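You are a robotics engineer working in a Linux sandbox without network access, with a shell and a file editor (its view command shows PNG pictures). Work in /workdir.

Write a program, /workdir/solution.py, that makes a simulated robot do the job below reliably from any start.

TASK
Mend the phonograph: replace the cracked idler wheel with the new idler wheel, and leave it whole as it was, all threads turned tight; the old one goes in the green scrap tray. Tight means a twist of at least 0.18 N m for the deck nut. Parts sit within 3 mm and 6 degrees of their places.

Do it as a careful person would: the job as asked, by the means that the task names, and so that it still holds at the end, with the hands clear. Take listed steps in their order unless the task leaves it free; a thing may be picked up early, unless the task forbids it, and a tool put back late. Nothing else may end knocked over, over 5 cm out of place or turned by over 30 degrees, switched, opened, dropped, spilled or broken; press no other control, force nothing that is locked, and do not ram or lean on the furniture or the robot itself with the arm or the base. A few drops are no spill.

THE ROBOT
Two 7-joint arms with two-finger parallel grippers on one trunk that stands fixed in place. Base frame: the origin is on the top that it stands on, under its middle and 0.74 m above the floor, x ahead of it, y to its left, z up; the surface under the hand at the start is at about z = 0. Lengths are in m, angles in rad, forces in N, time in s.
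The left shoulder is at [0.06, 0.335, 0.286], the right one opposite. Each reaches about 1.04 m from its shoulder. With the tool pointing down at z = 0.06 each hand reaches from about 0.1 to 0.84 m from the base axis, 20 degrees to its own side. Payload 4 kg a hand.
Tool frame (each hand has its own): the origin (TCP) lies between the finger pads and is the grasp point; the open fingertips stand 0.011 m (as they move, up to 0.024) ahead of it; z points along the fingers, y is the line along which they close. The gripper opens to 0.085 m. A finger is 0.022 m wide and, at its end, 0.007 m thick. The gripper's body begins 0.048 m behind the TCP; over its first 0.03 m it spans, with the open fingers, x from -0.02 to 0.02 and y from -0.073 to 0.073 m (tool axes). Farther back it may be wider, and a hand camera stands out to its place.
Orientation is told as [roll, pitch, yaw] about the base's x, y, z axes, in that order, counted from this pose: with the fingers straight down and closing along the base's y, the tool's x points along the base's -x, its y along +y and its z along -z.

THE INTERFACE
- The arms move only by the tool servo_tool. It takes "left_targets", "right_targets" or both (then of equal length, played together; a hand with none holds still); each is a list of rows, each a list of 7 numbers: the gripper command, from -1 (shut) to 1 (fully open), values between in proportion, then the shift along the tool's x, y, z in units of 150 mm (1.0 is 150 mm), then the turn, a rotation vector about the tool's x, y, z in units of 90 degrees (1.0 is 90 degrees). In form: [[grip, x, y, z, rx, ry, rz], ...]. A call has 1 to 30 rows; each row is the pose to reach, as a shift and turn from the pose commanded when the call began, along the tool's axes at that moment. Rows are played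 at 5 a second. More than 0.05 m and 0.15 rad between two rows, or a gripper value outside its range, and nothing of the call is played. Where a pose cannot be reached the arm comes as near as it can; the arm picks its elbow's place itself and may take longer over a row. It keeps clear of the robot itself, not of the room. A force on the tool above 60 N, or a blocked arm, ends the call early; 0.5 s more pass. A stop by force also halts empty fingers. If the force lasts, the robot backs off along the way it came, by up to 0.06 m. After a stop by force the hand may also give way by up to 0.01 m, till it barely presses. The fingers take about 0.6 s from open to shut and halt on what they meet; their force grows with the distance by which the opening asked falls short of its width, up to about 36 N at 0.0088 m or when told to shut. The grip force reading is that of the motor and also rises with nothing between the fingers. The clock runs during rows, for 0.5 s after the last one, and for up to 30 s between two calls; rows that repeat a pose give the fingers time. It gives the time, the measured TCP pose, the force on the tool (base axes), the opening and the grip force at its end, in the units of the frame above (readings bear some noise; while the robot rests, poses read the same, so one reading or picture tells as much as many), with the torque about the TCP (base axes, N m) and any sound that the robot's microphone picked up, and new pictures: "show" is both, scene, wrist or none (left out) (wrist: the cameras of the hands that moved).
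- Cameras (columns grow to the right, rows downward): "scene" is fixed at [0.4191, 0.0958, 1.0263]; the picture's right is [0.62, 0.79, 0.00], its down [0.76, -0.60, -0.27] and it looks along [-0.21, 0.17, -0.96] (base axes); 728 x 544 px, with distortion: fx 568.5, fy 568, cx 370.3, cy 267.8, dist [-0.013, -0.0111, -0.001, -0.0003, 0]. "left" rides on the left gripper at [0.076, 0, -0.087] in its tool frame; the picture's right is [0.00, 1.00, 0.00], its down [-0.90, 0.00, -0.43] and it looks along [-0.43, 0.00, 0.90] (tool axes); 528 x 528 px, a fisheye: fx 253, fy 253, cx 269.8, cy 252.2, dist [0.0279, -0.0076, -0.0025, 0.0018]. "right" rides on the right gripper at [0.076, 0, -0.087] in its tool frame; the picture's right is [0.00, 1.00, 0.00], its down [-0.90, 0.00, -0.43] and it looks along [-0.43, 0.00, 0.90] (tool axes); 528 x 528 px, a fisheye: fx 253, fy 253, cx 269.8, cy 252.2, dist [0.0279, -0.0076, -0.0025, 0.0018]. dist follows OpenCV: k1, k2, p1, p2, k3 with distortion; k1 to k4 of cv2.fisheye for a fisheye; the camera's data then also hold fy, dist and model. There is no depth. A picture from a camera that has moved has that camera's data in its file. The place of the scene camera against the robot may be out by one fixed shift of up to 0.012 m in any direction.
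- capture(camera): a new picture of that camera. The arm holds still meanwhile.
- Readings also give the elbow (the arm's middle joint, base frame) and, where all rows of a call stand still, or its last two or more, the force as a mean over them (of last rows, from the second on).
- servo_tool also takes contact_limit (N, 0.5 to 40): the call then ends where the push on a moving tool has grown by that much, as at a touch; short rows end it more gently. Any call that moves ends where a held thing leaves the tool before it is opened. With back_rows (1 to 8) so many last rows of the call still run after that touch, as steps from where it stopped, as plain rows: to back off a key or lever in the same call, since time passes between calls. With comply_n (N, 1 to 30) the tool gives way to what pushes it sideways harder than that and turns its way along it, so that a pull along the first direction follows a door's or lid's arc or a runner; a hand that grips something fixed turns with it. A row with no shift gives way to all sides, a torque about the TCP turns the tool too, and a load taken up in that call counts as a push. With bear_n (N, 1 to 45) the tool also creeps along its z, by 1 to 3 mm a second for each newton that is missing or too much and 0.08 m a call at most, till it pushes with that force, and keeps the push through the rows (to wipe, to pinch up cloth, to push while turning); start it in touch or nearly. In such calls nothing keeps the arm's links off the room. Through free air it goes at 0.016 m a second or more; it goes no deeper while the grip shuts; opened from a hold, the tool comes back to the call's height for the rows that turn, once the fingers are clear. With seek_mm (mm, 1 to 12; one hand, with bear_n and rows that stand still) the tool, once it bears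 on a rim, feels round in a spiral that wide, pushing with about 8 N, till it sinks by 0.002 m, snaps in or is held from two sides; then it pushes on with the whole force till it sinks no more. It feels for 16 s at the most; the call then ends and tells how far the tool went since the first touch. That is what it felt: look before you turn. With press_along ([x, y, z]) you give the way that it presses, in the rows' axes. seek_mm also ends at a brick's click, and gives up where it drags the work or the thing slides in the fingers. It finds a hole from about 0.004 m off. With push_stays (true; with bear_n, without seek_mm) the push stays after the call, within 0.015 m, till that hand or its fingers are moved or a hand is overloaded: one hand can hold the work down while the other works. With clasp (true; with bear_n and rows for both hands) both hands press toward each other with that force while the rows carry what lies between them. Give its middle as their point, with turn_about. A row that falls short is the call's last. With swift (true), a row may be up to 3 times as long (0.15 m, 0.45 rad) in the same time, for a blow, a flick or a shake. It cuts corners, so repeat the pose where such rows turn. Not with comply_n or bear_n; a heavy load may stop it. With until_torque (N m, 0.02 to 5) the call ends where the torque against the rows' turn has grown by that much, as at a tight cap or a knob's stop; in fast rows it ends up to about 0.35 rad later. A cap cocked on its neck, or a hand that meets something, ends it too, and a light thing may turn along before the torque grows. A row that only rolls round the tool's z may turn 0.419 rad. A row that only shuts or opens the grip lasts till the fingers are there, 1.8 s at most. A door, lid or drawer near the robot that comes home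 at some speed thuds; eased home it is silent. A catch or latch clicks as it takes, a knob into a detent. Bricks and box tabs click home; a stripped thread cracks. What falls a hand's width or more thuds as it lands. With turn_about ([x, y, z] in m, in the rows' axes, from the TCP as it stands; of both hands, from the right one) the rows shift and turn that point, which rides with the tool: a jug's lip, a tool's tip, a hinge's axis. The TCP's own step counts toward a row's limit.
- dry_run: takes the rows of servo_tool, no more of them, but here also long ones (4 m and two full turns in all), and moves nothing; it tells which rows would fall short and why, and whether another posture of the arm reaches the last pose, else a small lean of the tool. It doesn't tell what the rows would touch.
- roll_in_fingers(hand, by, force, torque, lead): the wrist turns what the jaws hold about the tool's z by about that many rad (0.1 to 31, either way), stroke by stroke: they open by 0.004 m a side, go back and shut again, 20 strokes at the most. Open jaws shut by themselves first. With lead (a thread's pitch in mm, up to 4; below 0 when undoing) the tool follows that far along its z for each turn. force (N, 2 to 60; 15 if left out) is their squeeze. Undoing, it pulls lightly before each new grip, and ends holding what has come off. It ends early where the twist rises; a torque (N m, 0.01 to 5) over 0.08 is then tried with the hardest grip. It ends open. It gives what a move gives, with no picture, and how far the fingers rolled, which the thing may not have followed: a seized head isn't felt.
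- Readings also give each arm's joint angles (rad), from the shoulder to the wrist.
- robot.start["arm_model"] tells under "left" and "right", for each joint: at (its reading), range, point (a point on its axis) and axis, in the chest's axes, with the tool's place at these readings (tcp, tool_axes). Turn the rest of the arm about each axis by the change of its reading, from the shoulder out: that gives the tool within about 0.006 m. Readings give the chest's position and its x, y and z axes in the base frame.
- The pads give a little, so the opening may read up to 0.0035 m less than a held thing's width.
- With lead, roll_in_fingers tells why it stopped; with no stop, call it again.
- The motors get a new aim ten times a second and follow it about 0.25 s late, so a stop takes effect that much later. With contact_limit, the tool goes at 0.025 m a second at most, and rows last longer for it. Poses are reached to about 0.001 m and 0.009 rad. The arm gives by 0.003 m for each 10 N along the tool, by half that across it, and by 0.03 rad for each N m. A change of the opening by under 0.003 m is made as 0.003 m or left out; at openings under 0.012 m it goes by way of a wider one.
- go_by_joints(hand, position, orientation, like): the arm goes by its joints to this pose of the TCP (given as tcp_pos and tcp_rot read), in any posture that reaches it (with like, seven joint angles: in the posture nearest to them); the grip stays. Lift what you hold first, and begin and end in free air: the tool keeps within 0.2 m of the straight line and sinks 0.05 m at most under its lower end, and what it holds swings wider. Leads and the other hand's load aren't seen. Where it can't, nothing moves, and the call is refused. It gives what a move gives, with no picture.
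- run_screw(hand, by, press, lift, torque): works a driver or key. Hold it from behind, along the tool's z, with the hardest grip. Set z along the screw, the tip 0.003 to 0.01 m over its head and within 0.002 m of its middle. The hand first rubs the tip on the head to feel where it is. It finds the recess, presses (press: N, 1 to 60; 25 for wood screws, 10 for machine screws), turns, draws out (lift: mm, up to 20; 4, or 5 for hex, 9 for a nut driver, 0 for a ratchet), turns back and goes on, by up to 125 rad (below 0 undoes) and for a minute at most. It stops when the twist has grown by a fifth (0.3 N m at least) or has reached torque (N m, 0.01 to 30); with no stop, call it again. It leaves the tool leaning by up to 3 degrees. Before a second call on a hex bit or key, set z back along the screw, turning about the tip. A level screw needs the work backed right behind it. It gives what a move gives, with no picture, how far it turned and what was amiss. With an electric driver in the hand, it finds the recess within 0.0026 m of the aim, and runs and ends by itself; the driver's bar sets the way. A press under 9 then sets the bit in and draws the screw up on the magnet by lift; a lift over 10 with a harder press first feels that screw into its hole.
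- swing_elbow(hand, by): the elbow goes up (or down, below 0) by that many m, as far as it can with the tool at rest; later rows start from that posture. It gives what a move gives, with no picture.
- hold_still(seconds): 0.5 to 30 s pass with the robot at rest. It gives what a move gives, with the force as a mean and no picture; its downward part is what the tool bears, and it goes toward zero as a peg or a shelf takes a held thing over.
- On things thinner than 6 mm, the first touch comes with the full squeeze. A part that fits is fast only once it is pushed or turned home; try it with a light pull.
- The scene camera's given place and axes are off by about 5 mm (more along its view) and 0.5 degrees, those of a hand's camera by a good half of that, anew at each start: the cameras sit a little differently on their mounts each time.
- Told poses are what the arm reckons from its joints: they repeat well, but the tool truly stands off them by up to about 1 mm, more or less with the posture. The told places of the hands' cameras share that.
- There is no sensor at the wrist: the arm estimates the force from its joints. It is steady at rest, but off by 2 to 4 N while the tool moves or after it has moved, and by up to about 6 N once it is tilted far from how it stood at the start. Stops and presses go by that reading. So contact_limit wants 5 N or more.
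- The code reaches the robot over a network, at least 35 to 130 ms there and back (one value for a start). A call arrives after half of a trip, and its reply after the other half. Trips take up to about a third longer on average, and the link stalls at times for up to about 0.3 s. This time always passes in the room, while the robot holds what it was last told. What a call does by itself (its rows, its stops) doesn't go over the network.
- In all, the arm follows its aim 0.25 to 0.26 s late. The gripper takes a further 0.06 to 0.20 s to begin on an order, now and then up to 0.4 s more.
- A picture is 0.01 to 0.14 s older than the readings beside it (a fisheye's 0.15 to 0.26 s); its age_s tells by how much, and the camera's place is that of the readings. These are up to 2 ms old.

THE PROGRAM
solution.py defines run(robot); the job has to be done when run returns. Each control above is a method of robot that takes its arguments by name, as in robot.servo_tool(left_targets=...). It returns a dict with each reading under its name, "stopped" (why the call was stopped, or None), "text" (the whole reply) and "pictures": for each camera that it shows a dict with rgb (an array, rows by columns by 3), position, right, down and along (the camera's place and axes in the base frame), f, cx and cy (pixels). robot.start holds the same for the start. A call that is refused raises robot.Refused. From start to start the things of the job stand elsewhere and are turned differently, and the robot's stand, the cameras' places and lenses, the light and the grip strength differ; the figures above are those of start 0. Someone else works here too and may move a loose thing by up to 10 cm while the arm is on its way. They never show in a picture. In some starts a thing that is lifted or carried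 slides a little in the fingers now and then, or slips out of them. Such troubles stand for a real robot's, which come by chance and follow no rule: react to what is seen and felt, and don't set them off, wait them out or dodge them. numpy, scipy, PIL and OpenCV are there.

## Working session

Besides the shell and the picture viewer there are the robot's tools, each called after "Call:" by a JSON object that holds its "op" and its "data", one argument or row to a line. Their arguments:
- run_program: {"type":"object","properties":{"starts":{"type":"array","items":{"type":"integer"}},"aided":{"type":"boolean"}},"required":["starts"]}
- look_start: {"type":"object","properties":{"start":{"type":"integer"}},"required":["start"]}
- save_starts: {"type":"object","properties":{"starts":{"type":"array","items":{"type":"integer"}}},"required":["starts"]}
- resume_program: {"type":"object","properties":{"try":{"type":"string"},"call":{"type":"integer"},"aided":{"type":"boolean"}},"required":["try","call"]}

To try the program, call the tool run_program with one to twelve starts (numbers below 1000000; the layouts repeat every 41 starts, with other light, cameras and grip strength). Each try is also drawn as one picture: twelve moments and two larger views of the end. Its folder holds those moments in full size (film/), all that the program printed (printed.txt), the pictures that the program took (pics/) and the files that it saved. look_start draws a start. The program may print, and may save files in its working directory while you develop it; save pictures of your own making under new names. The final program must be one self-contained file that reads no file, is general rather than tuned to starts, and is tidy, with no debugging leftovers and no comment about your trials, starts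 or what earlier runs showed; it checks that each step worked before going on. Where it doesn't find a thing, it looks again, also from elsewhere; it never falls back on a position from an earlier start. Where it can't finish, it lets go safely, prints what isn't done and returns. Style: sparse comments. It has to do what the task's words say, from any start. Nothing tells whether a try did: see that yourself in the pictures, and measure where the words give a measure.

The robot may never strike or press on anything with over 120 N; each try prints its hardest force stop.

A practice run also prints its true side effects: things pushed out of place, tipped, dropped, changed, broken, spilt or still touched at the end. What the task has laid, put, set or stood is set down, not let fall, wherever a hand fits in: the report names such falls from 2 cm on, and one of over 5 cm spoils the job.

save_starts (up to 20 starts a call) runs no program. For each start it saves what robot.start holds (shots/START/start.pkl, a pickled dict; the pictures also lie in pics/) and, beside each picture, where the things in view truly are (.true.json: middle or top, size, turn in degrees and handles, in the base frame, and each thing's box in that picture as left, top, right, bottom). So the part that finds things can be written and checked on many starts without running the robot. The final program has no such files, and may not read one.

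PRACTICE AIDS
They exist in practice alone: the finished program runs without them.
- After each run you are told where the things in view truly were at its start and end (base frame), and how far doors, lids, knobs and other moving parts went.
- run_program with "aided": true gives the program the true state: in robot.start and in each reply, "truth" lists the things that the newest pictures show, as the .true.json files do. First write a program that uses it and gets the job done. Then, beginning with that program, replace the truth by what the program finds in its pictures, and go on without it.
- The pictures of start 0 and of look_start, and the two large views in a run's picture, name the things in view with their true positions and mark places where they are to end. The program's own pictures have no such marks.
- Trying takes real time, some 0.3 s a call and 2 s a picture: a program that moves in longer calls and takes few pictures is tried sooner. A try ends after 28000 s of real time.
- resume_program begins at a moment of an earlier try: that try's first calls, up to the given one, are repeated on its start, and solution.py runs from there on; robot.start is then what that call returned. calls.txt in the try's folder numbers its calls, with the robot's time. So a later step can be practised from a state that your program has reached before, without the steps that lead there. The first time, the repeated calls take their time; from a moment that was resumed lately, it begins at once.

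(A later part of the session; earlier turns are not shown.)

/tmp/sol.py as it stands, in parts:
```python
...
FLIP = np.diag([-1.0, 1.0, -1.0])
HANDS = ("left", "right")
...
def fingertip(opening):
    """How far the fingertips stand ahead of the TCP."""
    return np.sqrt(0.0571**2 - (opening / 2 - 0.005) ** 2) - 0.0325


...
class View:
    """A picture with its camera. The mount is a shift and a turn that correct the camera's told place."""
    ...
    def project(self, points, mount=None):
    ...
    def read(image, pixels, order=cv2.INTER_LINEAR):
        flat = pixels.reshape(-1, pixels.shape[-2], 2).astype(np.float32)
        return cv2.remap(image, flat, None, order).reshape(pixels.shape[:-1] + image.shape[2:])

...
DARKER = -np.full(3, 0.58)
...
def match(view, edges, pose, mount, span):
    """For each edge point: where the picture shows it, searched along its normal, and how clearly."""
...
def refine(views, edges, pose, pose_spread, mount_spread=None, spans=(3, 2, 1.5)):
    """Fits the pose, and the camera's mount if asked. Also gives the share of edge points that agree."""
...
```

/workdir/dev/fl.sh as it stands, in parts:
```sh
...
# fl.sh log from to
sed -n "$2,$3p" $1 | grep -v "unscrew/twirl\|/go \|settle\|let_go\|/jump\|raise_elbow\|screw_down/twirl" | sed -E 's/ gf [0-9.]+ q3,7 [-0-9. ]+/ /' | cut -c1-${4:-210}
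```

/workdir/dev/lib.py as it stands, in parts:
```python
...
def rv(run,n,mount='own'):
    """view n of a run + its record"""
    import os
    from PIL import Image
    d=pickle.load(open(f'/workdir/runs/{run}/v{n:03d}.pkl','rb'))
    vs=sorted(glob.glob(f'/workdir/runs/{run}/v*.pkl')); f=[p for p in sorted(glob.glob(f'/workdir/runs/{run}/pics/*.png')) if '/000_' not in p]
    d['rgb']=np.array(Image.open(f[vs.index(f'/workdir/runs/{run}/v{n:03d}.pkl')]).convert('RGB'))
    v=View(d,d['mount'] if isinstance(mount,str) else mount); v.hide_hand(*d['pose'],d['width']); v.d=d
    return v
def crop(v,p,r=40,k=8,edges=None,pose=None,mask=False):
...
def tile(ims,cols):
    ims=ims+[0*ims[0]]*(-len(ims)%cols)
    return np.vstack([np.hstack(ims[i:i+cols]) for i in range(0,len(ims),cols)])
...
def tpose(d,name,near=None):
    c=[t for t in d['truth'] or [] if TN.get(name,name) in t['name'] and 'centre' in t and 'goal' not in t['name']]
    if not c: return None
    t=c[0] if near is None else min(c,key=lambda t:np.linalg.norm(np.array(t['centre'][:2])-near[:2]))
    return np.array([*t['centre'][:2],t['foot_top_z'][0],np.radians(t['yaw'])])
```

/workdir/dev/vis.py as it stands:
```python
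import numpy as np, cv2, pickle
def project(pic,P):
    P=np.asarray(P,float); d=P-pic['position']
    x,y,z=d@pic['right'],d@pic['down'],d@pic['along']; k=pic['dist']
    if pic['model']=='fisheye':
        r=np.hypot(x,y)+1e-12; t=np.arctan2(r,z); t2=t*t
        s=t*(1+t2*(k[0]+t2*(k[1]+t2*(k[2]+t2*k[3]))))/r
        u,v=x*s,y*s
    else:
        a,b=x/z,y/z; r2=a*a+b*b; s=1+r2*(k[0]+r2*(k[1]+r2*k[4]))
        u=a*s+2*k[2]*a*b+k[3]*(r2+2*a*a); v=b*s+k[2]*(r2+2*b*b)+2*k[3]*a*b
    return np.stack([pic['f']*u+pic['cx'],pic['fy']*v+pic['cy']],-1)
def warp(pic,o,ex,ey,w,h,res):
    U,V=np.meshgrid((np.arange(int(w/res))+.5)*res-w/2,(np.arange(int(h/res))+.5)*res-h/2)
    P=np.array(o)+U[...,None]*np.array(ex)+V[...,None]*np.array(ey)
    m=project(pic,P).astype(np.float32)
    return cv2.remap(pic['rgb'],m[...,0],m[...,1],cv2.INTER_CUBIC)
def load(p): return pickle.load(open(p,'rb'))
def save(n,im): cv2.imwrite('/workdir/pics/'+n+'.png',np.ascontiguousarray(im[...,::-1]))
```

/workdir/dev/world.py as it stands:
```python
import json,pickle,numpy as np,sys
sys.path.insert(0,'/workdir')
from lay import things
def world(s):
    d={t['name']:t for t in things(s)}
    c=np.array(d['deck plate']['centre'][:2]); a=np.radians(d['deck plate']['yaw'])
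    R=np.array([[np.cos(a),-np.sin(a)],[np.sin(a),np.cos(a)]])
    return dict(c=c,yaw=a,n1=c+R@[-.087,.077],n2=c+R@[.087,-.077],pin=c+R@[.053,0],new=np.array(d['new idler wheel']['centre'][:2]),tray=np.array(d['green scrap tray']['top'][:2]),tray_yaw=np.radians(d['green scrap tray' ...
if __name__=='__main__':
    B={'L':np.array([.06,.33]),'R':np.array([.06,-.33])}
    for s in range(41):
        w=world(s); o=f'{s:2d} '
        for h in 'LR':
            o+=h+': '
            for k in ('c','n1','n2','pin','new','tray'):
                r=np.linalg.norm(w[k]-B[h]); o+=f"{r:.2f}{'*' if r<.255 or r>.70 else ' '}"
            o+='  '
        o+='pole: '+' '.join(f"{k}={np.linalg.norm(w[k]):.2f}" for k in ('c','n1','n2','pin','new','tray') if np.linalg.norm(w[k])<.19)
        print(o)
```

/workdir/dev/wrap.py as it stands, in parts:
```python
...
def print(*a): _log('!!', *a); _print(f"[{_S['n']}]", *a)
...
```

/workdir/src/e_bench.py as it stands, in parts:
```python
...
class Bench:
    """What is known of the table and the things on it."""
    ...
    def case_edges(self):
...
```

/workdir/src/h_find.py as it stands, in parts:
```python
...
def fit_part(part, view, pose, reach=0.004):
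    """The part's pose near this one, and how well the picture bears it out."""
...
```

```bash
cd /workdir && sed -n '313,378p' runs/016_start0/log.txt | sed -E 's/ gf [0-9.]+ q3,7 / q /; s/stopped in row ([0-9]+) \((left|right) hand\): /STOP\1 /' | cut -c1-190
```

```text
255 557.0 fit/thread_on/settle l 4 [0.3906, 0.205, 0.1022] [0.0, 0.007, -1.93] F [-0.4, -0.2, -0.2] Tz 0.09 w 0.0256 q 0.429 -1.272 
256 558.0 fit/thread_on/settle l 2 [0.3912, 0.2034, 0.1021] [-0.002, 0.0, -1.93] F [-0.4, -0.4, -1.2] Tz -0.19 w 0.0256 q 0.422 -1.264 
257 559.0 fit/thread_on/settle l 2 [0.3912, 0.2034, 0.1021] [-0.002, 0.0, -1.932] F [-0.4, -0.4, -1.1] Tz -0.19 w 0.0256 q 0.422 -1.264 
258 560.0 fit/thread_on/settle l 2 [0.3905, 0.2037, 0.1032] [0.002, -0.002, -1.925] F [0.0, -1.0, -1.5] Tz -0.29 w 0.0256 q 0.422 -1.265 
259 562.3 fit/thread_on/shift l 7 [0.3907, 0.2037, 0.0911] [0.002, -0.002, -1.925] F [-0.2, -0.2, 0.4] Tz -0.13 w 0.0256 q 0.405 -1.246 STOP7 the force on the tool changed by as much as was 
260 567.5 fit/screw_down/twirl l 9 [0.3913, 0.2055, 0.0906] [-0.002, 0.005, 1.217] F [-3.1, 2.2, 3.2] Tz -0.01 w 0.0252 q -1.244 0.55 
261 571.4 fit/screw_down/twirl l 9 [0.3913, 0.2032, 0.0915] [0.004, -0.005, -1.925] F [-1.0, 0.0, -1.9] Tz -0.22 w 0.034 q 1.0 -0.777 
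262 574.8 fit/screw_down/twirl l 9 [0.3904, 0.2049, 0.0908] [0.0, 0.0, 2.864] F [0.5, 0.4, 1.2] Tz -0.18 w 0.0239 q -0.106 -0.168 STOP6 the torque grew by the amount asked; the commanded pos
263 577.0 fit/screw_down/twirl l 5 [0.3904, 0.2039, 0.0916] [0.0, -0.002, -1.932] F [-0.8, 0.2, -0.9] Tz -0.13 w 0.034 q 1.023 -0.761 
264 578.0 fit/screw_down/settle l 2 [0.3912, 0.2037, 0.0913] [-0.002, -0.002, -1.936] F [-1.3, -0.4, -0.7] Tz -0.1 w 0.034 q 1.019 -0.761 
265 582.6 fit/screw_down/twirl l 18 [0.3902, 0.2044, 0.0913] [0.002, 0.003, -2.93] F [-3.2, 1.1, 2.2] Tz -0.07 w 0.0239 q 0.742 0.023 
266 584.9 fit/screw_down/twirl l 4 [0.3911, 0.2029, 0.091] [0.002, 0.003, -1.93] F [-1.5, -0.9, -0.6] Tz -0.05 w 0.034 q 1.414 -0.489 
267 588.5 fit/screw_down/twirl l 9 [0.3907, 0.2046, 0.0909] [-0.005, -0.009, 1.204] F [-2.1, 2.0, 1.8] Tz -0.06 w 0.0239 q -0.826 0.866 
268 592.1 fit/screw_down/twirl l 9 [0.3911, 0.2032, 0.0911] [0.005, 0.002, -1.927] F [0.3, -0.6, 1.3] Tz -0.07 w 0.034 q 1.389 -0.504 
269 596.4 fit/screw_down/twirl l 9 [0.391, 0.2053, 0.0912] [-0.005, -0.012, 1.206] F [0.3, 5.7, 4.1] Tz -0.15 w 0.0239 q -0.855 0.84 
270 601.0 fit/screw_down/twirl l 9 [0.3918, 0.2042, 0.0901] [0.004, 0.0, -1.929] F [-0.2, -0.5, 0.1] Tz -0.02 w 0.034 q 1.36 -0.515 
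271 604.5 fit/screw_down/twirl l 9 [0.391, 0.2048, 0.0904] [-0.005, -0.003, 1.201] F [-5.1, 1.9, 1.1] Tz -0.13 w 0.0239 q -0.888 0.824 
272 609.2 fit/screw_down/twirl l 9 [0.3913, 0.2043, 0.0901] [0.003, 0.0, -1.934] F [0.0, -0.6, -1.6] Tz -0.2 w 0.034 q 1.358 -0.51 
273 614.0 fit/screw_down/twirl l 9 [0.391, 0.2049, 0.0904] [-0.007, -0.005, 1.202] F [1.1, 1.9, 0.2] Tz -0.16 w 0.0239 q -0.888 0.819 
274 617.1 fit/screw_down/twirl l 9 [0.3914, 0.2038, 0.0892] [0.0, 0.001, -1.928] F [-0.8, -0.7, -0.3] Tz -0.23 w 0.034 q 1.356 -0.518 
275 618.7 fit/screw_down/twirl l 9 [0.3903, 0.204, 0.0891] [-0.006, 0.005, -2.339] F [0.6, -1.0, 0.7] Tz -0.16 w 0.0239 q 1.089 -0.307 STOP3 the torque grew by the amount asked; the commande
276 620.1 fit/screw_down/twirl l 3 [0.3903, 0.2039, 0.0893] [-0.002, 0.013, -1.93] F [0.0, -0.8, 0.8] Tz -0.21 w 0.034 q 1.182 -0.654 
277 621.1 fit/screw_down/settle l 2 [0.391, 0.2041, 0.0887] [0.004, 0.0, -1.932] F [-1.6, -1.5, 0.1] Tz -0.16 w 0.034 q 1.173 -0.637 
278 626.3 fit/screw_down/twirl l 18 [0.3902, 0.2045, 0.0889] [0.005, 0.002, -2.932] F [-3.3, 1.9, 0.8] Tz -0.11 w 0.026 q 0.916 0.176 
279 628.0 fit/screw_down/twirl l 4 [0.3906, 0.2034, 0.0887] [0.003, 0.0, -1.93] F [-0.7, -0.8, 0.1] Tz -0.09 w 0.034 q 1.553 -0.389 
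280 632.3 fit/screw_down/twirl l 9 [0.391, 0.2049, 0.0889] [-0.005, -0.005, 1.204] F [-0.9, 2.5, -0.6] Tz -0.09 w 0.0239 q -0.648 1.014 
281 635.6 fit/screw_down/twirl l 9 [0.3911, 0.2033, 0.0883] [0.003, 0.0, -1.932] F [-0.2, 0.3, -0.4] Tz -0.06 w 0.034 q 1.274 -0.565 
282 640.4 fit/screw_down/twirl l 9 [0.3911, 0.2054, 0.088] [-0.005, -0.004, 1.206] F [-4.3, 2.5, -0.2] Tz -0.01 w 0.0239 q -0.969 0.745 
283 644.4 fit/screw_down/twirl l 9 [0.3914, 0.203, 0.0883] [0.002, 0.002, -1.928] F [-0.2, -0.9, 0.0] Tz -0.08 w 0.034 q 1.279 -0.567 
284 647.7 fit/screw_down/twirl l 9 [0.3909, 0.2048, 0.0883] [-0.009, -0.009, 1.206] F [-3.3, 2.6, 2.0] Tz -0.13 w 0.0239 q -0.976 0.726 
285 651.6 fit/screw_down/twirl l 9 [0.391, 0.2032, 0.0875] [0.007, 0.0, -1.931] F [1.2, 0.6, 0.3] Tz -0.02 w 0.034 q 1.239 -0.585 
286 656.0 fit/screw_down/twirl l 9 [0.3909, 0.2052, 0.0875] [-0.007, -0.002, 1.737] F [-2.1, -0.5, 1.4] Tz -0.13 w 0.0239 q -0.632 0.49 STOP8 the torque grew by the amount asked; the command
287 659.0 fit/screw_down/twirl l 8 [0.3915, 0.2046, 0.0873] [0.007, 0.002, -1.923] F [-0.5, -1.3, -0.1] Tz -0.11 w 0.034 q 0.805 -0.918 
288 660.0 fit/screw_down/settle l 2 [0.3909, 0.2037, 0.0872] [0.005, 0.002, -1.923] F [-1.0, -0.4, -1.6] Tz -0.04 w 0.034 q 0.803 -0.922 
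289 661.8 fit/screw_down/settle l 2 [0.391, 0.2025, 0.0872] [-0.005, -0.004, -1.932] F [0.0, 0.1, -1.4] Tz -0.15 w 0.034 q 0.799 -0.918 
290 662.8 fit/screw_down/settle l 2 [0.3911, 0.2044, 0.0869] [-0.002, 0.005, -1.932] F [0.5, -2.1, -1.7] Tz -0.1 w 0.034 q 0.805 -0.922 
291 663.8 fit/screw_down/settle l 2 [0.3909, 0.204, 0.087] [0.004, -0.007, -1.932] F [0.7, -0.9, -2.6] Tz -0.06 w 0.034 q 0.794 -0.906 
292 668.2 fit/screw_down/twirl l 18 [0.3904, 0.2046, 0.0873] [0.007, -0.002, -2.932] F [-1.7, 2.8, -0.6] Tz -0.01 w 0.0256 q 0.494 -0.143 
293 670.0 fit/screw_down/twirl l 4 [0.3914, 0.2036, 0.0872] [0.007, -0.002, -1.934] F [0.3, 2.1, -0.6] Tz -0.17 w 0.0344 q 1.223 -0.588 
294 673.2 fit/screw_down/twirl l 9 [0.3913, 0.2057, 0.0871] [-0.007, 0.003, 1.206] F [-3.1, 5.6, 0.7] Tz -0.11 w 0.026 q -1.023 0.709 
295 677.3 fit/screw_down/twirl l 9 [0.3907, 0.2033, 0.0866] [0.005, -0.003, -1.927] F [0.2, -0.8, -0.5] Tz -0.09 w 0.0349 q 1.223 -0.592 
296 680.1 fit/screw_down/twirl l 9 [0.3918, 0.2026, 0.0872] [-0.006, 0.005, 1.929] F [-0.1, -4.6, -1.5] Tz -0.17 w 0.0252 q -0.518 0.401 STOP9 the torque grew by the amount asked; the comman
297 683.4 fit/screw_down/twirl l 8 [0.391, 0.2056, 0.0869] [0.0, 0.007, -1.925] F [-0.1, -0.6, 0.1] Tz -0.02 w 0.034 q 1.173 -0.644 
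298 685.2 fit/screw_down/settle l 2 [0.3895, 0.2063, 0.0852] [0.0, 0.007, -1.925] F [-0.3, -1.2, -0.5] Tz 0.01 w 0.034 q 1.169 -0.637 
299 686.2 fit/screw_down/settle l 2 [0.3917, 0.2033, 0.0866] [-0.003, 0.0, -1.925] F [0.1, 0.1, -1.0] Tz -0.13 w 0.034 q 1.166 -0.644 
300 687.2 fit/screw_down/settle l 2 [0.3909, 0.204, 0.0866] [-0.004, -0.002, -1.934] F [0.3, 0.2, -1.2] Tz -0.07 w 0.034 q 1.164 -0.635 
301 690.6 fit/screw_down/twirl l 18 [0.3906, 0.2041, 0.0866] [-0.002, 0.0, -2.386] F [0.1, -0.8, 1.4] Tz -0.2 w 0.0239 q 1.052 -0.267 STOP11 the torque grew by the amount asked; the commande
302 692.1 fit/screw_down/twirl l 3 [0.3903, 0.2044, 0.0869] [-0.002, 0.0, -1.924] F [1.8, -1.5, -0.6] Tz -0.15 w 0.034 q 1.171 -0.642 
303 693.1 fit/screw_down/settle l 2 [0.3911, 0.2044, 0.0858] [-0.002, 0.0, -1.927] F [1.7, -1.7, -0.5] Tz -0.02 w 0.034 q 1.166 -0.637 
304 694.1 fit/screw_down/settle l 2 [0.3913, 0.2028, 0.0868] [-0.002, 0.0, -1.927] F [1.4, -0.1, -0.8] Tz 0.01 w 0.034 q 1.168 -0.644 
305 695.1 fit/screw_down/settle l 2 [0.3903, 0.2039, 0.0856] [0.007, -0.003, -1.936] F [1.1, -0.5, -0.6] Tz -0.05 w 0.034 q 1.161 -0.621 
306 696.1 fit/screw_down/settle l 2 [0.3911, 0.2046, 0.0867] [-0.002, 0.0, -1.936] F [0.9, -0.9, -1.1] Tz 0.02 w 0.034 q 1.164 -0.632 
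307 699.7 fit/screw_down/twirl l 18 [0.391, 0.2046, 0.0867] [0.0, 0.003, -2.472] F [0.5, -1.0, -0.3] Tz -0.35 w 0.0239 q 1.031 -0.197 STOP12 the torque grew by the amount asked; the commande
308 700.7 fit/let_go/grip l 1 [0.3911, 0.2046, 0.0867] [0.0, 0.004, -2.464] F [1.1, -1.2, -0.7] Tz -0.11 w 0.0393 q 1.033 -0.202 
309 701.7 fit/let_go/shift l 2 [0.3906, 0.2052, 0.1095] [0.002, 0.004, -2.464] F [0.7, -0.9, -3.1] Tz -0.14 w 0.0393 q 1.089 -0.26 
## DONE front nut seat 701.7
## PLAN rear nut seat -> seat left lean 0 turn 345 [0.18 0.11 0.06 1.16]
310 704.2 take/go/raise_elbow l 0 [0.3916, 0.2048, 0.1098] [0.002, 0.004, -2.466] F [1.4, -0.5, -1.1] Tz -0.05 w 0.0393 q 0.613 -0.616 
311 707.2 take/go l 12 [0.3892, 0.4402, 0.0771] [-0.002, -0.002, -3.07] F [1.3, -0.4, 0.0] Tz -0.03 w 0.0393 q 0.452 0.663 
312 707.2 take/sight_part/look
   fit rear nut moved [1.6 0.6 0. ] 0.0 sup 0.91 est-true [ 0.2 -0.2  0. ] yaw -23.4 tilt 0
313 708.8 take/seize/settle l 4 [0.3907, 0.4411, 0.0436] [-0.002, -0.002, -3.07] F [-0.6, 0.0, -0.5] Tz 0.12 w 0.0393 q 0.374 0.721 
314 709.8 take/seize/settle l 2 [0.3926, 0.4405, 0.0423] [-0.002, -0.002, -3.079] F [-0.7, 0.3, 1.0] Tz -0.05 w 0.0393 q 0.37 0.724 
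315 710.8 take/seize/settle l 2 [0.3918, 0.4409, 0.0438] [0.004, 0.006, -3.079] F [0.3, 0.5, 0.0] Tz -0.07 w 0.0393 q 0.361 0.737 
316 711.8 take/seize/settle l 2 [0.3921, 0.4411, 0.0428] [-0.002, -0.001, -3.079] F [0.5, -0.2, -0.6] Tz -0.09 w 0.0393 q 0.37 0.724 
317 713.3 take/seize/shift l 4 [0.3918, 0.4404, 0.0271] [-0.002, -0.001, -3.079] F [0.1, -0.2, 0.9] Tz 0.04 w 0.0393 q 0.33 0.747 
```

```bash
cd /workdir && sed -n '401,425p' runs/016_start23/log.txt | sed -E 's/ gf [0-9.]+ q3,7 / q /; s/stopped in row ([0-9]+) \((left|right) hand\): /STOP\1 /' | cut -c1-330; grep -h "heard\|leaves\|left the\|slip" runs/01[3-6]*/log.txt | sed -E 's/.*q3,7 [-0-9. ]+//' | sort | uniq -c | sort -rn | head -20 | cut -c1-260
```

```text
!! Trying again: the keeper cap has shifted in the fingers.
310 638.5 recover/set_down/go l 12 [0.2175, -0.1322, 0.0402] [0.0, 0.005, 2.15] F [-0.4, 1.4, -0.6] Tz -0.03 w 0.016 q 0.124 -0.134 
311 640.9 recover/set_down/shift l 10 [0.2177, -0.1329, 0.0266] [0.0, 0.005, 2.15] F [-2.4, 1.5, -0.6] Tz 0.13 w 0.016 q 0.14 -0.112 STOP9 the force on the tool changed by as much as was asked; the commanded pose now lies on the row's line, as far along as the tool got
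312 642.1 recover/set_down/let_go/grip l 1 [0.2177, -0.1329, 0.0265] [0.0, 0.005, 2.15] F [-2.3, 1.3, -1.1] Tz 0.13 w 0.0301 q 0.14 -0.112 
313 643.1 recover/set_down/let_go/shift l 2 [0.2178, -0.1322, 0.0449] [0.0, 0.005, 2.15] F [-1.2, 0.8, 0.1] Tz -0.16 w 0.0301 q 0.145 -0.117 
## PLAN keeper cap seat -> seat left lean 0 turn 315 [ 0.41 -0.08  0.04 -3.01]
314 645.9 take/go l 8 [0.2181, -0.1324, 0.0765] [0.004, -0.002, 2.15] F [-1.0, 0.4, 0.4] Tz 0.06 w 0.0301 q 0.134 -0.136 
315 645.9 take/sight_part/look
   fit keeper cap moved [ 0.1 -0.4  0. ] 0.0 sup 1.0 est-true [-1.1  1.6  0. ] yaw 1.2 tilt 0
316 647.6 take/seize/settle l 5 [0.218, -0.1325, 0.0377] [0.004, -0.002, 2.15] F [-0.3, 1.7, -0.1] Tz 0.1 w 0.0301 q 0.145 -0.106 
317 648.6 take/seize/settle l 2 [0.218, -0.1341, 0.0392] [-0.004, 0.005, 2.15] F [-0.3, 1.3, -0.5] Tz -0.03 w 0.0301 q 0.152 -0.117 
318 649.7 take/seize/settle l 2 [0.2182, -0.1329, 0.0384] [0.003, -0.002, 2.15] F [-0.9, 0.2, -0.4] Tz 0.02 w 0.0301 q 0.143 -0.108 
319 650.7 take/seize/settle l 2 [0.2178, -0.1337, 0.0386] [0.003, -0.002, 2.15] F [-1.2, -0.1, -0.9] Tz 0.03 w 0.0301 q 0.145 -0.11 
320 651.9 take/seize/shift l 3 [0.2175, -0.1336, 0.0267] [0.003, -0.002, 2.15] F [-2.0, -0.2, 0.0] Tz 0.17 w 0.0301 q 0.138 -0.108 
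321 653.0 take/grip l 1 [0.2174, -0.1336, 0.0268] [0.003, -0.002, 2.15] F [-2.0, -0.2, 0.4] Tz 0.17 w 0.016 q 0.14 -0.108 
322 654.0 take/lift/shift l 2 [0.2176, -0.1336, 0.0333] [0.003, -0.002, 2.15] F [-0.1, 0.6, -0.7] Tz -0.03 w 0.016 q 0.141 -0.11 
323 657.0 fit/go l 12 [0.4054, -0.0789, 0.1193] [0.003, -0.002, 2.487] F [0.1, -0.9, -0.5] Tz 0.08 w 0.016 q 0.251 -0.054 
324 657.0 fit/look
   fit keeper cap moved [ 2.8 -2.8  0. ] 0.0 sup 0.0 est-true [ 1.1 -1.7 -0.2] yaw 1.5 tilt 0
!! Trying again: the keeper cap has shifted in the fingers.
325 659.9 recover/set_down/go l 12 [0.218, -0.1329, 0.0506] [0.0, -0.003, 2.152] F [0.1, 1.4, -2.3] Tz -0.02 w 0.0 q 0.133 -0.133 heard: thud | STOP10 the held thing left the tool; the commanded pose is now the measured one
326 661.1 recover/grip l 1 [0.218, -0.1325, 0.0502] [0.0, -0.003, 2.152] F [0.3, 1.2, -2.4] Tz -0.01 w 0.0122 q 0.133 -0.133 
327 662.4 recover/shift l 3 [0.2178, -0.1331, 0.0755] [0.0, -0.003, 2.152] F [-0.4, 0.6, -0.9] Tz -0.14 w 0.0122 q 0.138 -0.143 
328 664.5 recover/search/views_of/go l 7 [0.2182, -0.1126, 0.1804] [-0.002, 0.0, 1.915] F [-0.8, 1.6, -1.8] Tz -0.15 w 0.0851 q 0.084 0.042 
329 664.5 recover/search/views_of/look
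     12 heard: pop
      2 heard: snap
      1 heard: thud | stopped in row 10 (left hand): the held thing left the tool; the commanded pose is now the measured one
```

View /workdir/runs/016_start23/film.png

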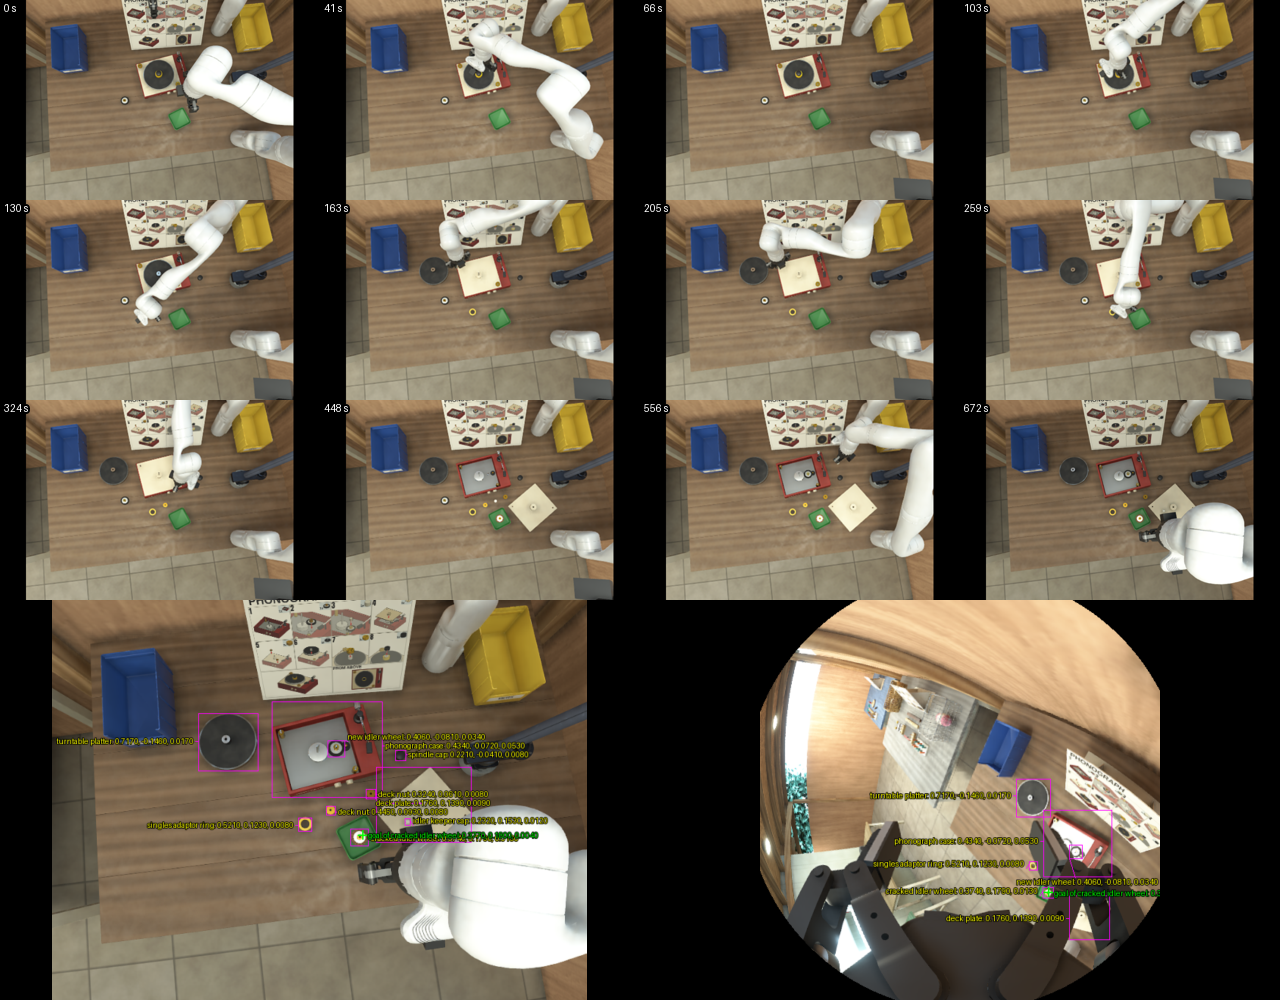

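```bash
cd /workdir && cat > dev/k2.py <<'EOF'
exec(open('dev/lib.py').read())
import os,copy
def tool_view(v,mount):
    pos,rot=v.d['pose']; M=FLIP@rot.T
    d=dict(v.d); d['position']=M@(np.array(d['position'])-pos)
    for k in('right','down','along'): d[k]=M@np.array(d[k])
    return View(d,mount)
def pad_edges(w):
    z=-fingertip(w); rows=[]
    for s in(1,-1):
        for x in np.linspace(-0.008,0.008,9): rows.append([x,s*w/2,0,-s,z,z,*DARKER])
    return np.array(rows)
ims=[]
for run in sorted(glob.glob('runs/01[56]_*')):
    run=os.path.basename(run); fs=sorted(glob.glob(f'runs/{run}/v*.pkl'))
    ds=[pickle.load(open(f,'rb')) for f in fs]
    for h in HANDS:
        ms=[d['mount'] for d in ds if d['hand']==h and d['mount'] is not None]
        if not ms: continue
        out=[]
        for d in [d for d in ds if d['hand']==h and d['width']>0.08][:6]:
            try: v=rv(run,d['n'])
            except Exception as e: continue
            tv=tool_view(v,ms[0]); e=pad_edges(float(d['width']))
            pts,nm,found,cl=match(tv,e,np.zeros(4),ms[0],6)
            px=tv.project(pts); du=(found-px)[:,0]
            a,b=np.median(du[:9]),np.median(du[9:]); sc=(tv.project(np.array([0,0.0435,-.011]))-tv.project(np.array([0,0.0425,-.011])))[0]
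            out.append(((a+b)/2/sc,(a-b)/2/sc))
            if len(ims)<4 and len(out)==2: ims.append(np.hstack([crop(tv,[0,s*.0425,-.011],30,6,e,np.zeros(4)) for s in(-1,1)]))
        if out: print(run,h,'mid',np.array(out)[:,0].round(2),'half',np.array(out)[:,1].mean().round(2),'mount',(ms[0]*1e3).round(1))
save('k2',tile(ims,2))
EOF
python dev/k2.py
```

```text
016_start0 left mid [ 0.35  0.16 -0.11 -0.14 -0.28 -0.52] half -0.72 mount [-1.8  0.8 -3.9  3.  -0.1 -4.3]
016_start0 right mid [ 1.53 -0.24 -0.22 -1.4  -1.    0.56] half -0.47 mount [-0.5 -1.2  3.2  1.1  0.3  5.4]
016_start17 left mid [ 0.03  0.04  0.14  0.23  0.07 -0.53] half -0.13 mount [-1.2 -3.1  3.5  4.7  4.3  2.5]
016_start23 left mid [-0.34 -0.55 -0.63  0.09  0.22  0.68] half 0.03 mount [-0.6 -0.6 -0.7 -3.5 -4.6  7.2]
016_start23 right mid [ 1.06  1.57  0.56  0.28  0.12 -1.45] half -0.35 mount [-1.3 -0.7  3.3 -5.   7.6 -0.5]
016_start26 left mid [ 0.29  0.42  0.57 -0.15 -0.1  -0.72] half -0.1 mount [-0.1 -0.2 -3.5 -4.2  7.8 -0.8]
016_start3 left mid [-0.21 -0.76 -0.68 -0.91 -0.46  0.19] half -0.19 mount [-0.2  1.  -2.8 -0.2  5.3  0.9]
016_start3 right mid [ 1.61  0.54  0.54 -1.46 -1.25  0.05] half -0.3 mount [ 1.1 -0.5  3.1 -0.5  3.  -5.5]
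016_start6 left mid [ 0.27  0.92  0.49  0.32  0.19 -0.66] half -0.4 mount [-0.8 -0.6 -0.2 -0.6 -0.2  1.9]
016_start6 right mid [-1.59 -1.3  -1.38  1.15  0.96  1.43] half -0.17 mount [ 1.   0.4 -3.1 -0.5  5.2  2.6]
```

```bash
cd /workdir && cat > dev/k3.py <<'EOF'
exec(open('dev/k2.py').read().split('ims=[]')[0])
import json
for run,h in [('016_start0','right'),('016_start6','right')]:
    ds=[pickle.load(open(f,'rb')) for f in sorted(glob.glob(f'runs/{run}/v*.pkl'))]
    for d in [d for d in ds if d['hand']==h][:9]:
        v=rv(run,d['n']); pos,rot=d['pose']
        tv=tool_view(v,np.zeros(6)); e=pad_edges(float(d['width']))
        pts,nm,found,cl=match(tv,e,np.zeros(4),np.zeros(6),6)
        print(d['n'],d['ctx'][-22:],'cam in tool',((np.array(d['position'])-pos)@rot*1e3).round(1),'right',(np.array(d['right'])@rot*1e3).round(1),'u',np.median(found[:9,0]).round(2),np.median(found[9:,0]).round(2),'w',d['width'],'age',d.get('age_s'))
print(d.keys()); print({k:v for k,v in d.items() if k in('position','right','down','along','read')})
print(open(glob.glob('runs/016_start0/pics/*right.json')[3]).read()[:1500])
EOF
python dev/k3.py
```

```text
6 prepare/survey/look cam in tool [ 75.2   1.4 -86.9] right [   0.3 1000.    -1.7] u 357.4 183.87 w 0.0853 age 0.213
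23 alibrate/views_of/look cam in tool [ 74.8  -0.3 -86.8] right [   0.3 1000.    -0.2] u 358.27 183.51 w 0.0853 age 0.198
25 alibrate/views_of/look cam in tool [ 75.   -0.4 -87.2] right [   0.1 1000.    -1.4] u 358.13 184.09 w 0.0853 age 0.209
27 alibrate/views_of/look cam in tool [ 76.6  -1.3 -86.8] right [  -1.  1000.     1.5] u 357.85 184.39 w 0.0853 age 0.2
30 alibrate/views_of/look cam in tool [ 76.8  -1.6 -87.2] right [   0.3 1000.     0. ] u 357.86 187.1 w 0.0853 age 0.205
32 alibrate/views_of/look cam in tool [ 77.9   0.7 -87.2] right [  -0.1 1000.    -0.1] u 356.85 184.21 w 0.0853 age 0.192
35 take/sight_part/look cam in tool [ 76.5  -1.6 -86.7] right [   0.7 1000.    -0.8] u 312.13 233.05 w 0.0424 age 0.207
48 take/sight_part/look cam in tool [ 76.5  -1.4 -87.1] right [   0.4 1000.     0.3] u 320.82 223.65 w 0.0512 age 0.212
408 take/sight_part/look cam in tool [ 75.7  -1.4 -87. ] right [   0.7 1000.1    1.3] u 321.83 220.3 w 0.0521 age 0.205
6 prepare/survey/look cam in tool [ 76.2  -1.9 -87.1] right [  -0.9 1000.    -1.3] u 358.41 184.92 w 0.0852 age 0.244
9 alibrate/views_of/look cam in tool [ 77.1  -1.7 -87.1] right [   2.  1000.    -0.9] u 357.28 185.2 w 0.0852 age 0.23
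11 alibrate/views_of/look cam in tool [ 77.1  -1.6 -87.2] right [   0.7 1000.    -0.5] u 350.07 185.15 w 0.0852 age 0.228
13 alibrate/views_of/look cam in tool [ 77.5   1.2 -86.9] right [  1.8 999.9   1.4] u 348.86 185.12 w 0.0852 age 0.238
15 alibrate/views_of/look cam in tool [ 77.9   0.8 -86.9] right [   1.8 1000.     0.3] u 348.71 185.13 w 0.0852 age 0.236
17 alibrate/views_of/look cam in tool [ 75.4   1.4 -86.9] right [   2.1 1000.     1.2] u 349.2 184.34 w 0.0852 age 0.246
63 take/sight_part/look cam in tool [ 77.8   0.9 -87. ] right [  1.9 999.9   0.6] u 301.29 232.45 w 0.0376 age 0.233
76 take/sight_part/look cam in tool [ 77.7  -1.4 -87. ] right [   0.3 1000.    -0.8] u 301.5 232.61 w 0.0376 age 0.232
185 take/sight_part/look cam in tool [ 77.1   1.3 -87. ] right [   0.9 1000.     0.6] u 296.41 238.85 w 0.03 age 0.249
dict_keys(['position', 'right', 'down', 'along', 'f', 'cx', 'cy', 'fy', 'dist', 'model', 'age_s', 'rgb', 'truth', 'pose', 'width', 'mount', 'state', 'ctx', 'hand', 'n'])
{'position': array([ 0.29, -0.09,  0.2 ]), 'right': array([ 0.95, -0.3 , -0.  ]), 'down': array([-0.27, -0.86,  0.43]), 'along': array([-0.13, -0.41, -0.9 ])}
{"position": [0.2382, 0.1928, 0.2472], "right": [0.3402, 0.9403, 0.0021], "down": [0.8486, -0.308, 0.4303], "along": [0.4052, -0.1446, -0.9027], "f": 253.0, "cx": 269.8, "cy": 252.2, "fy": 253.0, "dist": [0.0279, -0.0076, -0.0025, 0.0018], "model": "fisheye", "age_s": 0.192}
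```

```bash
cd /workdir && cat > dev/k4.py <<'EOF'
exec(open('dev/lib.py').read())
import os
for run in sorted(glob.glob('runs/016_*')):
    ds=[pickle.load(open(f,'rb')) for f in sorted(glob.glob(f'{run}/v*.pkl'))]
    for h in HANDS:
        D=[d for d in ds if d['hand']==h]
        if len(D)<5: continue
        A=np.vstack([np.c_[d['pose'][1][:,:2],np.eye(3)] for d in D]); y=np.concatenate([d['position']-d['pose'][0]-d['pose'][1]@[0,0,-.087] for d in D])
        x=np.linalg.lstsq(A,y,rcond=None)[0]; r=(y-A@x).reshape(-1,3)
        N=Rotation.from_euler('y',-np.arcsin(.43)).as_matrix()
        rv_=np.array([Rotation.from_matrix(np.stack([d[k] for k in('right','down','along')],1)@(d['pose'][1]@np.array([[0,-.9027,-.4303],[1,0,0],[0,-.4303,.9027]])).T).as_rotvec() for d in D])
        print(run[5:],h,len(D),'c',(x[:2]*1e3).round(2),'b',(x[2:]*1e3).round(2),'rms',(r.std(0)*1e3).round(2),'rot mean',(rv_.mean(0)*1e3).round(1),'sd',(rv_.std(0)*1e3).round(1))
EOF
python dev/k4.py
```

```text
016_start0 left 27 c [76.32 -0.03] b [ 0.2   0.42 -0.23] rms [0.16 0.16 0.21] rot mean [-0.1  0.5  0.1] sd [0.6 0.7 0.6]
016_start0 right 12 c [76.33  0.07] b [-1.19  1.03  0.02] rms [0.13 0.15 0.17] rot mean [-0.1  0.7  0.1] sd [0.6 0.7 0.5]
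016_start17 left 37 c [76.33  0.06] b [ 0.09 -0.44 -0.2 ] rms [0.15 0.18 0.15] rot mean [ 0.5 -1.  -0.9] sd [0.5 0.6 0.7]
016_start17 right 6 c [76.3   0.01] b [ 1.26 -0.09 -0.07] rms [0.14 0.13 0.15] rot mean [ 0.3 -0.8 -0.9] sd [0.1 0.2 0.3]
016_start23 left 27 c [76.35  0.08] b [-0.51  0.32 -0.17] rms [0.17 0.13 0.15] rot mean [ 0.5 -0.1 -0.5] sd [0.6 0.6 0.7]
016_start23 right 15 c [76.26 -0.03] b [-1.08 -1.24  0.02] rms [0.13 0.2  0.18] rot mean [ 0.7  0.1 -0.4] sd [0.5 0.9 0.6]
016_start26 left 33 c [76.25 -0.01] b [ 0.38 -0.58 -0.18] rms [0.15 0.16 0.18] rot mean [ 1.6  0.9 -0.2] sd [0.6 0.6 0.5]
016_start26 right 6 c [76.29 -0.02] b [1.61 0.56 0.02] rms [0.19 0.14 0.09] rot mean [1.5 1.4 0.4] sd [0.7 0.6 0.5]
016_start3 left 36 c [76.38  0.02] b [-0.    0.66 -0.22] rms [0.16 0.16 0.14] rot mean [-0.4  0.9 -0. ] sd [0.7 0.5 0.6]
016_start3 right 9 c [76.29  0.04] b [-1.51  0.78  0.06] rms [0.15 0.12 0.17] rot mean [-0.9  0.8  0.2] sd [0.6 0.6 0.5]
016_start6 left 31 c [76.25 -0.01] b [ 0.3  -0.58 -0.16] rms [0.19 0.18 0.14] rot mean [-0.3  0.7  0.9] sd [0.4 0.5 0.6]
016_start6 right 12 c [76.36 -0.08] b [1.73 0.23 0.02] rms [0.09 0.12 0.12] rot mean [-0.2  1.1  1.1] sd [0.6 0.6 1. ]
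```

```bash
cd /workdir && sed -i "s|    v=View(d,d\['mount'\] if isinstance|    d['position']=d['pose'][0]+d['pose'][1]@[0.076,0,-0.087]\n    v=View(d,d['mount'] if isinstance|" dev/lib.py && cat > dev/k5.py <<'EOF'
exec(open('dev/k2.py').read().split('ims=[]')[0])
def setb(d):
    b=Bench(); st=d['state']; b.case,b.tray,b.leaflet=st['case'],st['tray'],st['leaflet']
    for n,(s,p,u) in st['parts'].items(): b.parts[n].seated,b.parts[n].pose,b.parts[n].undone=s,p,u
    return b
def recal(run,h):
    ds=[pickle.load(open(f,'rb')) for f in sorted(glob.glob(f'runs/{run}/v*.pkl'))]
    vs=[rv(run,d['n'],None) for d in ds if d['hand']==h and 'calibrate' in d['ctx']]
    later=[d for d in ds if 'take' in d['ctx']][0]; b=setb(later)
    pose,mount,sup=refine(vs,b.case_edges(),b.case,[0.01,0.01,0,0.05],[0.003]*3+[0.006]*3,(10,7,4,2,1.5))
    return ds,vs,pose,mount,sup
if __name__=='__main__':
  for run in sorted(glob.glob('runs/016_*')):
    run=os.path.basename(run)
    for h in HANDS:
        ds,vs,pose,mount,sup=recal(run,h); out=[]
        for v in vs:
            tv=tool_view(v,mount); e=pad_edges(float(v.d['width']))
            pts,nm,found,cl=match(tv,e,np.zeros(4),mount,6); du=(found-tv.project(pts))[:,0]
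            out.append((np.median(du[:9])+np.median(du[9:]))/2/1.95)
        t=tpose(vs[0].d,'platter')
        print(run,h,'sup',round(sup,2),'mid',np.median(out).round(2),'mount',(mount*1e3).round(1),'case-true',((pose-t)[:2]*1e3).round(1))
        for d in ds:
            if d['hand']==h and d['ctx']=='fit/look':
                v=rv(run,d['n'],mount); b=setb(d); p=b.parts[d['state']['held']]
                if p.name=='keeper cap': continue
                ex=np.r_[d['pose'][0]+d['pose'][1]@d['state']['foot'],tpose(d,p.name)[3]]
                ps,s=fit_part(p,v,ex,0.003); print('     ',p.name,'in tool',((ps-ex)[:3]@d['pose'][1]*1e3).round(1),round(s,2))
EOF
python dev/k5.py
```

```text
016_start0 left sup 0.89 mid -0.04 mount [-2.2  0.5 -4.   3.3  1.1 -3.4] case-true [-0.4  0.2]
      new wheel in tool [-0.1  0.1 -0. ] 0.89
      deck plate in tool [0.7 1.1 0. ] 0.7
      front nut in tool [ 0.3 -0.   0. ] 0.97
      rear nut in tool [-0.5  0.1  0. ] 1.0
      platter in tool [-1.3  0.4 -0. ] 0.79
016_start0 right sup 0.84 mid 0.02 mount [-0.4 -1.8  2.9 -0.  -0.6  6.7] case-true [0.1 0.1]
      adaptor ring in tool [1.1 0.  0. ] 1.0
      spindle cap in tool [ 0. -0.  0.] 0.83
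016_start17 left sup 0.84 mid 0.14 mount [-1.  -3.6  3.4  3.8  4.1 -0.5] case-true [-0.3  0.5]
      new wheel in tool [-0.6 -0.   0. ] 0.87
016_start17 right sup 0.87 mid 0.09 mount [-0.4 -2.5  2.   4.8  4.1 -2. ] case-true [0.6 1.3]
016_start23 left sup 0.86 mid 0.02 mount [-0.4 -1.2 -0.7 -3.7 -4.9  7.8] case-true [-1.4  1.1]
      new wheel in tool [ 0.8 -0.1 -0. ] 0.96
016_start23 right sup 0.88 mid -0.15 mount [-1.3 -0.7  3.3 -4.4  6.6  2.7] case-true [-0.6  0.2]
016_start26 left sup 0.85 mid -0.22 mount [-0.1 -0.3 -3.6 -4.   7.7 -0.4] case-true [0.1 0.3]
016_start26 right sup 0.85 mid -0.2 mount [-1.6 -1.6  4.2  1.4  1.5  5.8] case-true [-0.3  0.8]
016_start3 left sup 0.88 mid -0.21 mount [ 0.2  0.9 -2.7  1.2  2.8  3.7] case-true [-0.2 -0.8]
      new wheel in tool [ 0.1 -0.3 -0. ] 0.97
016_start3 right sup 0.87 mid 0.22 mount [ 1.6 -0.8  3.  -1.1  0.2 -1.9] case-true [-0.1 -0.5]
016_start6 left sup 0.86 mid -0.16 mount [-0.8 -0.6  0.   0.5 -1.7  6.3] case-true [0.1 0.7]
016_start6 right sup 0.86 mid 0.06 mount [ 0.9  0.2 -3.2 -0.2  5.3  3.3] case-true [-0.9 -0.2]
      new wheel in tool [-1.  -0.2  0. ] 0.96
```

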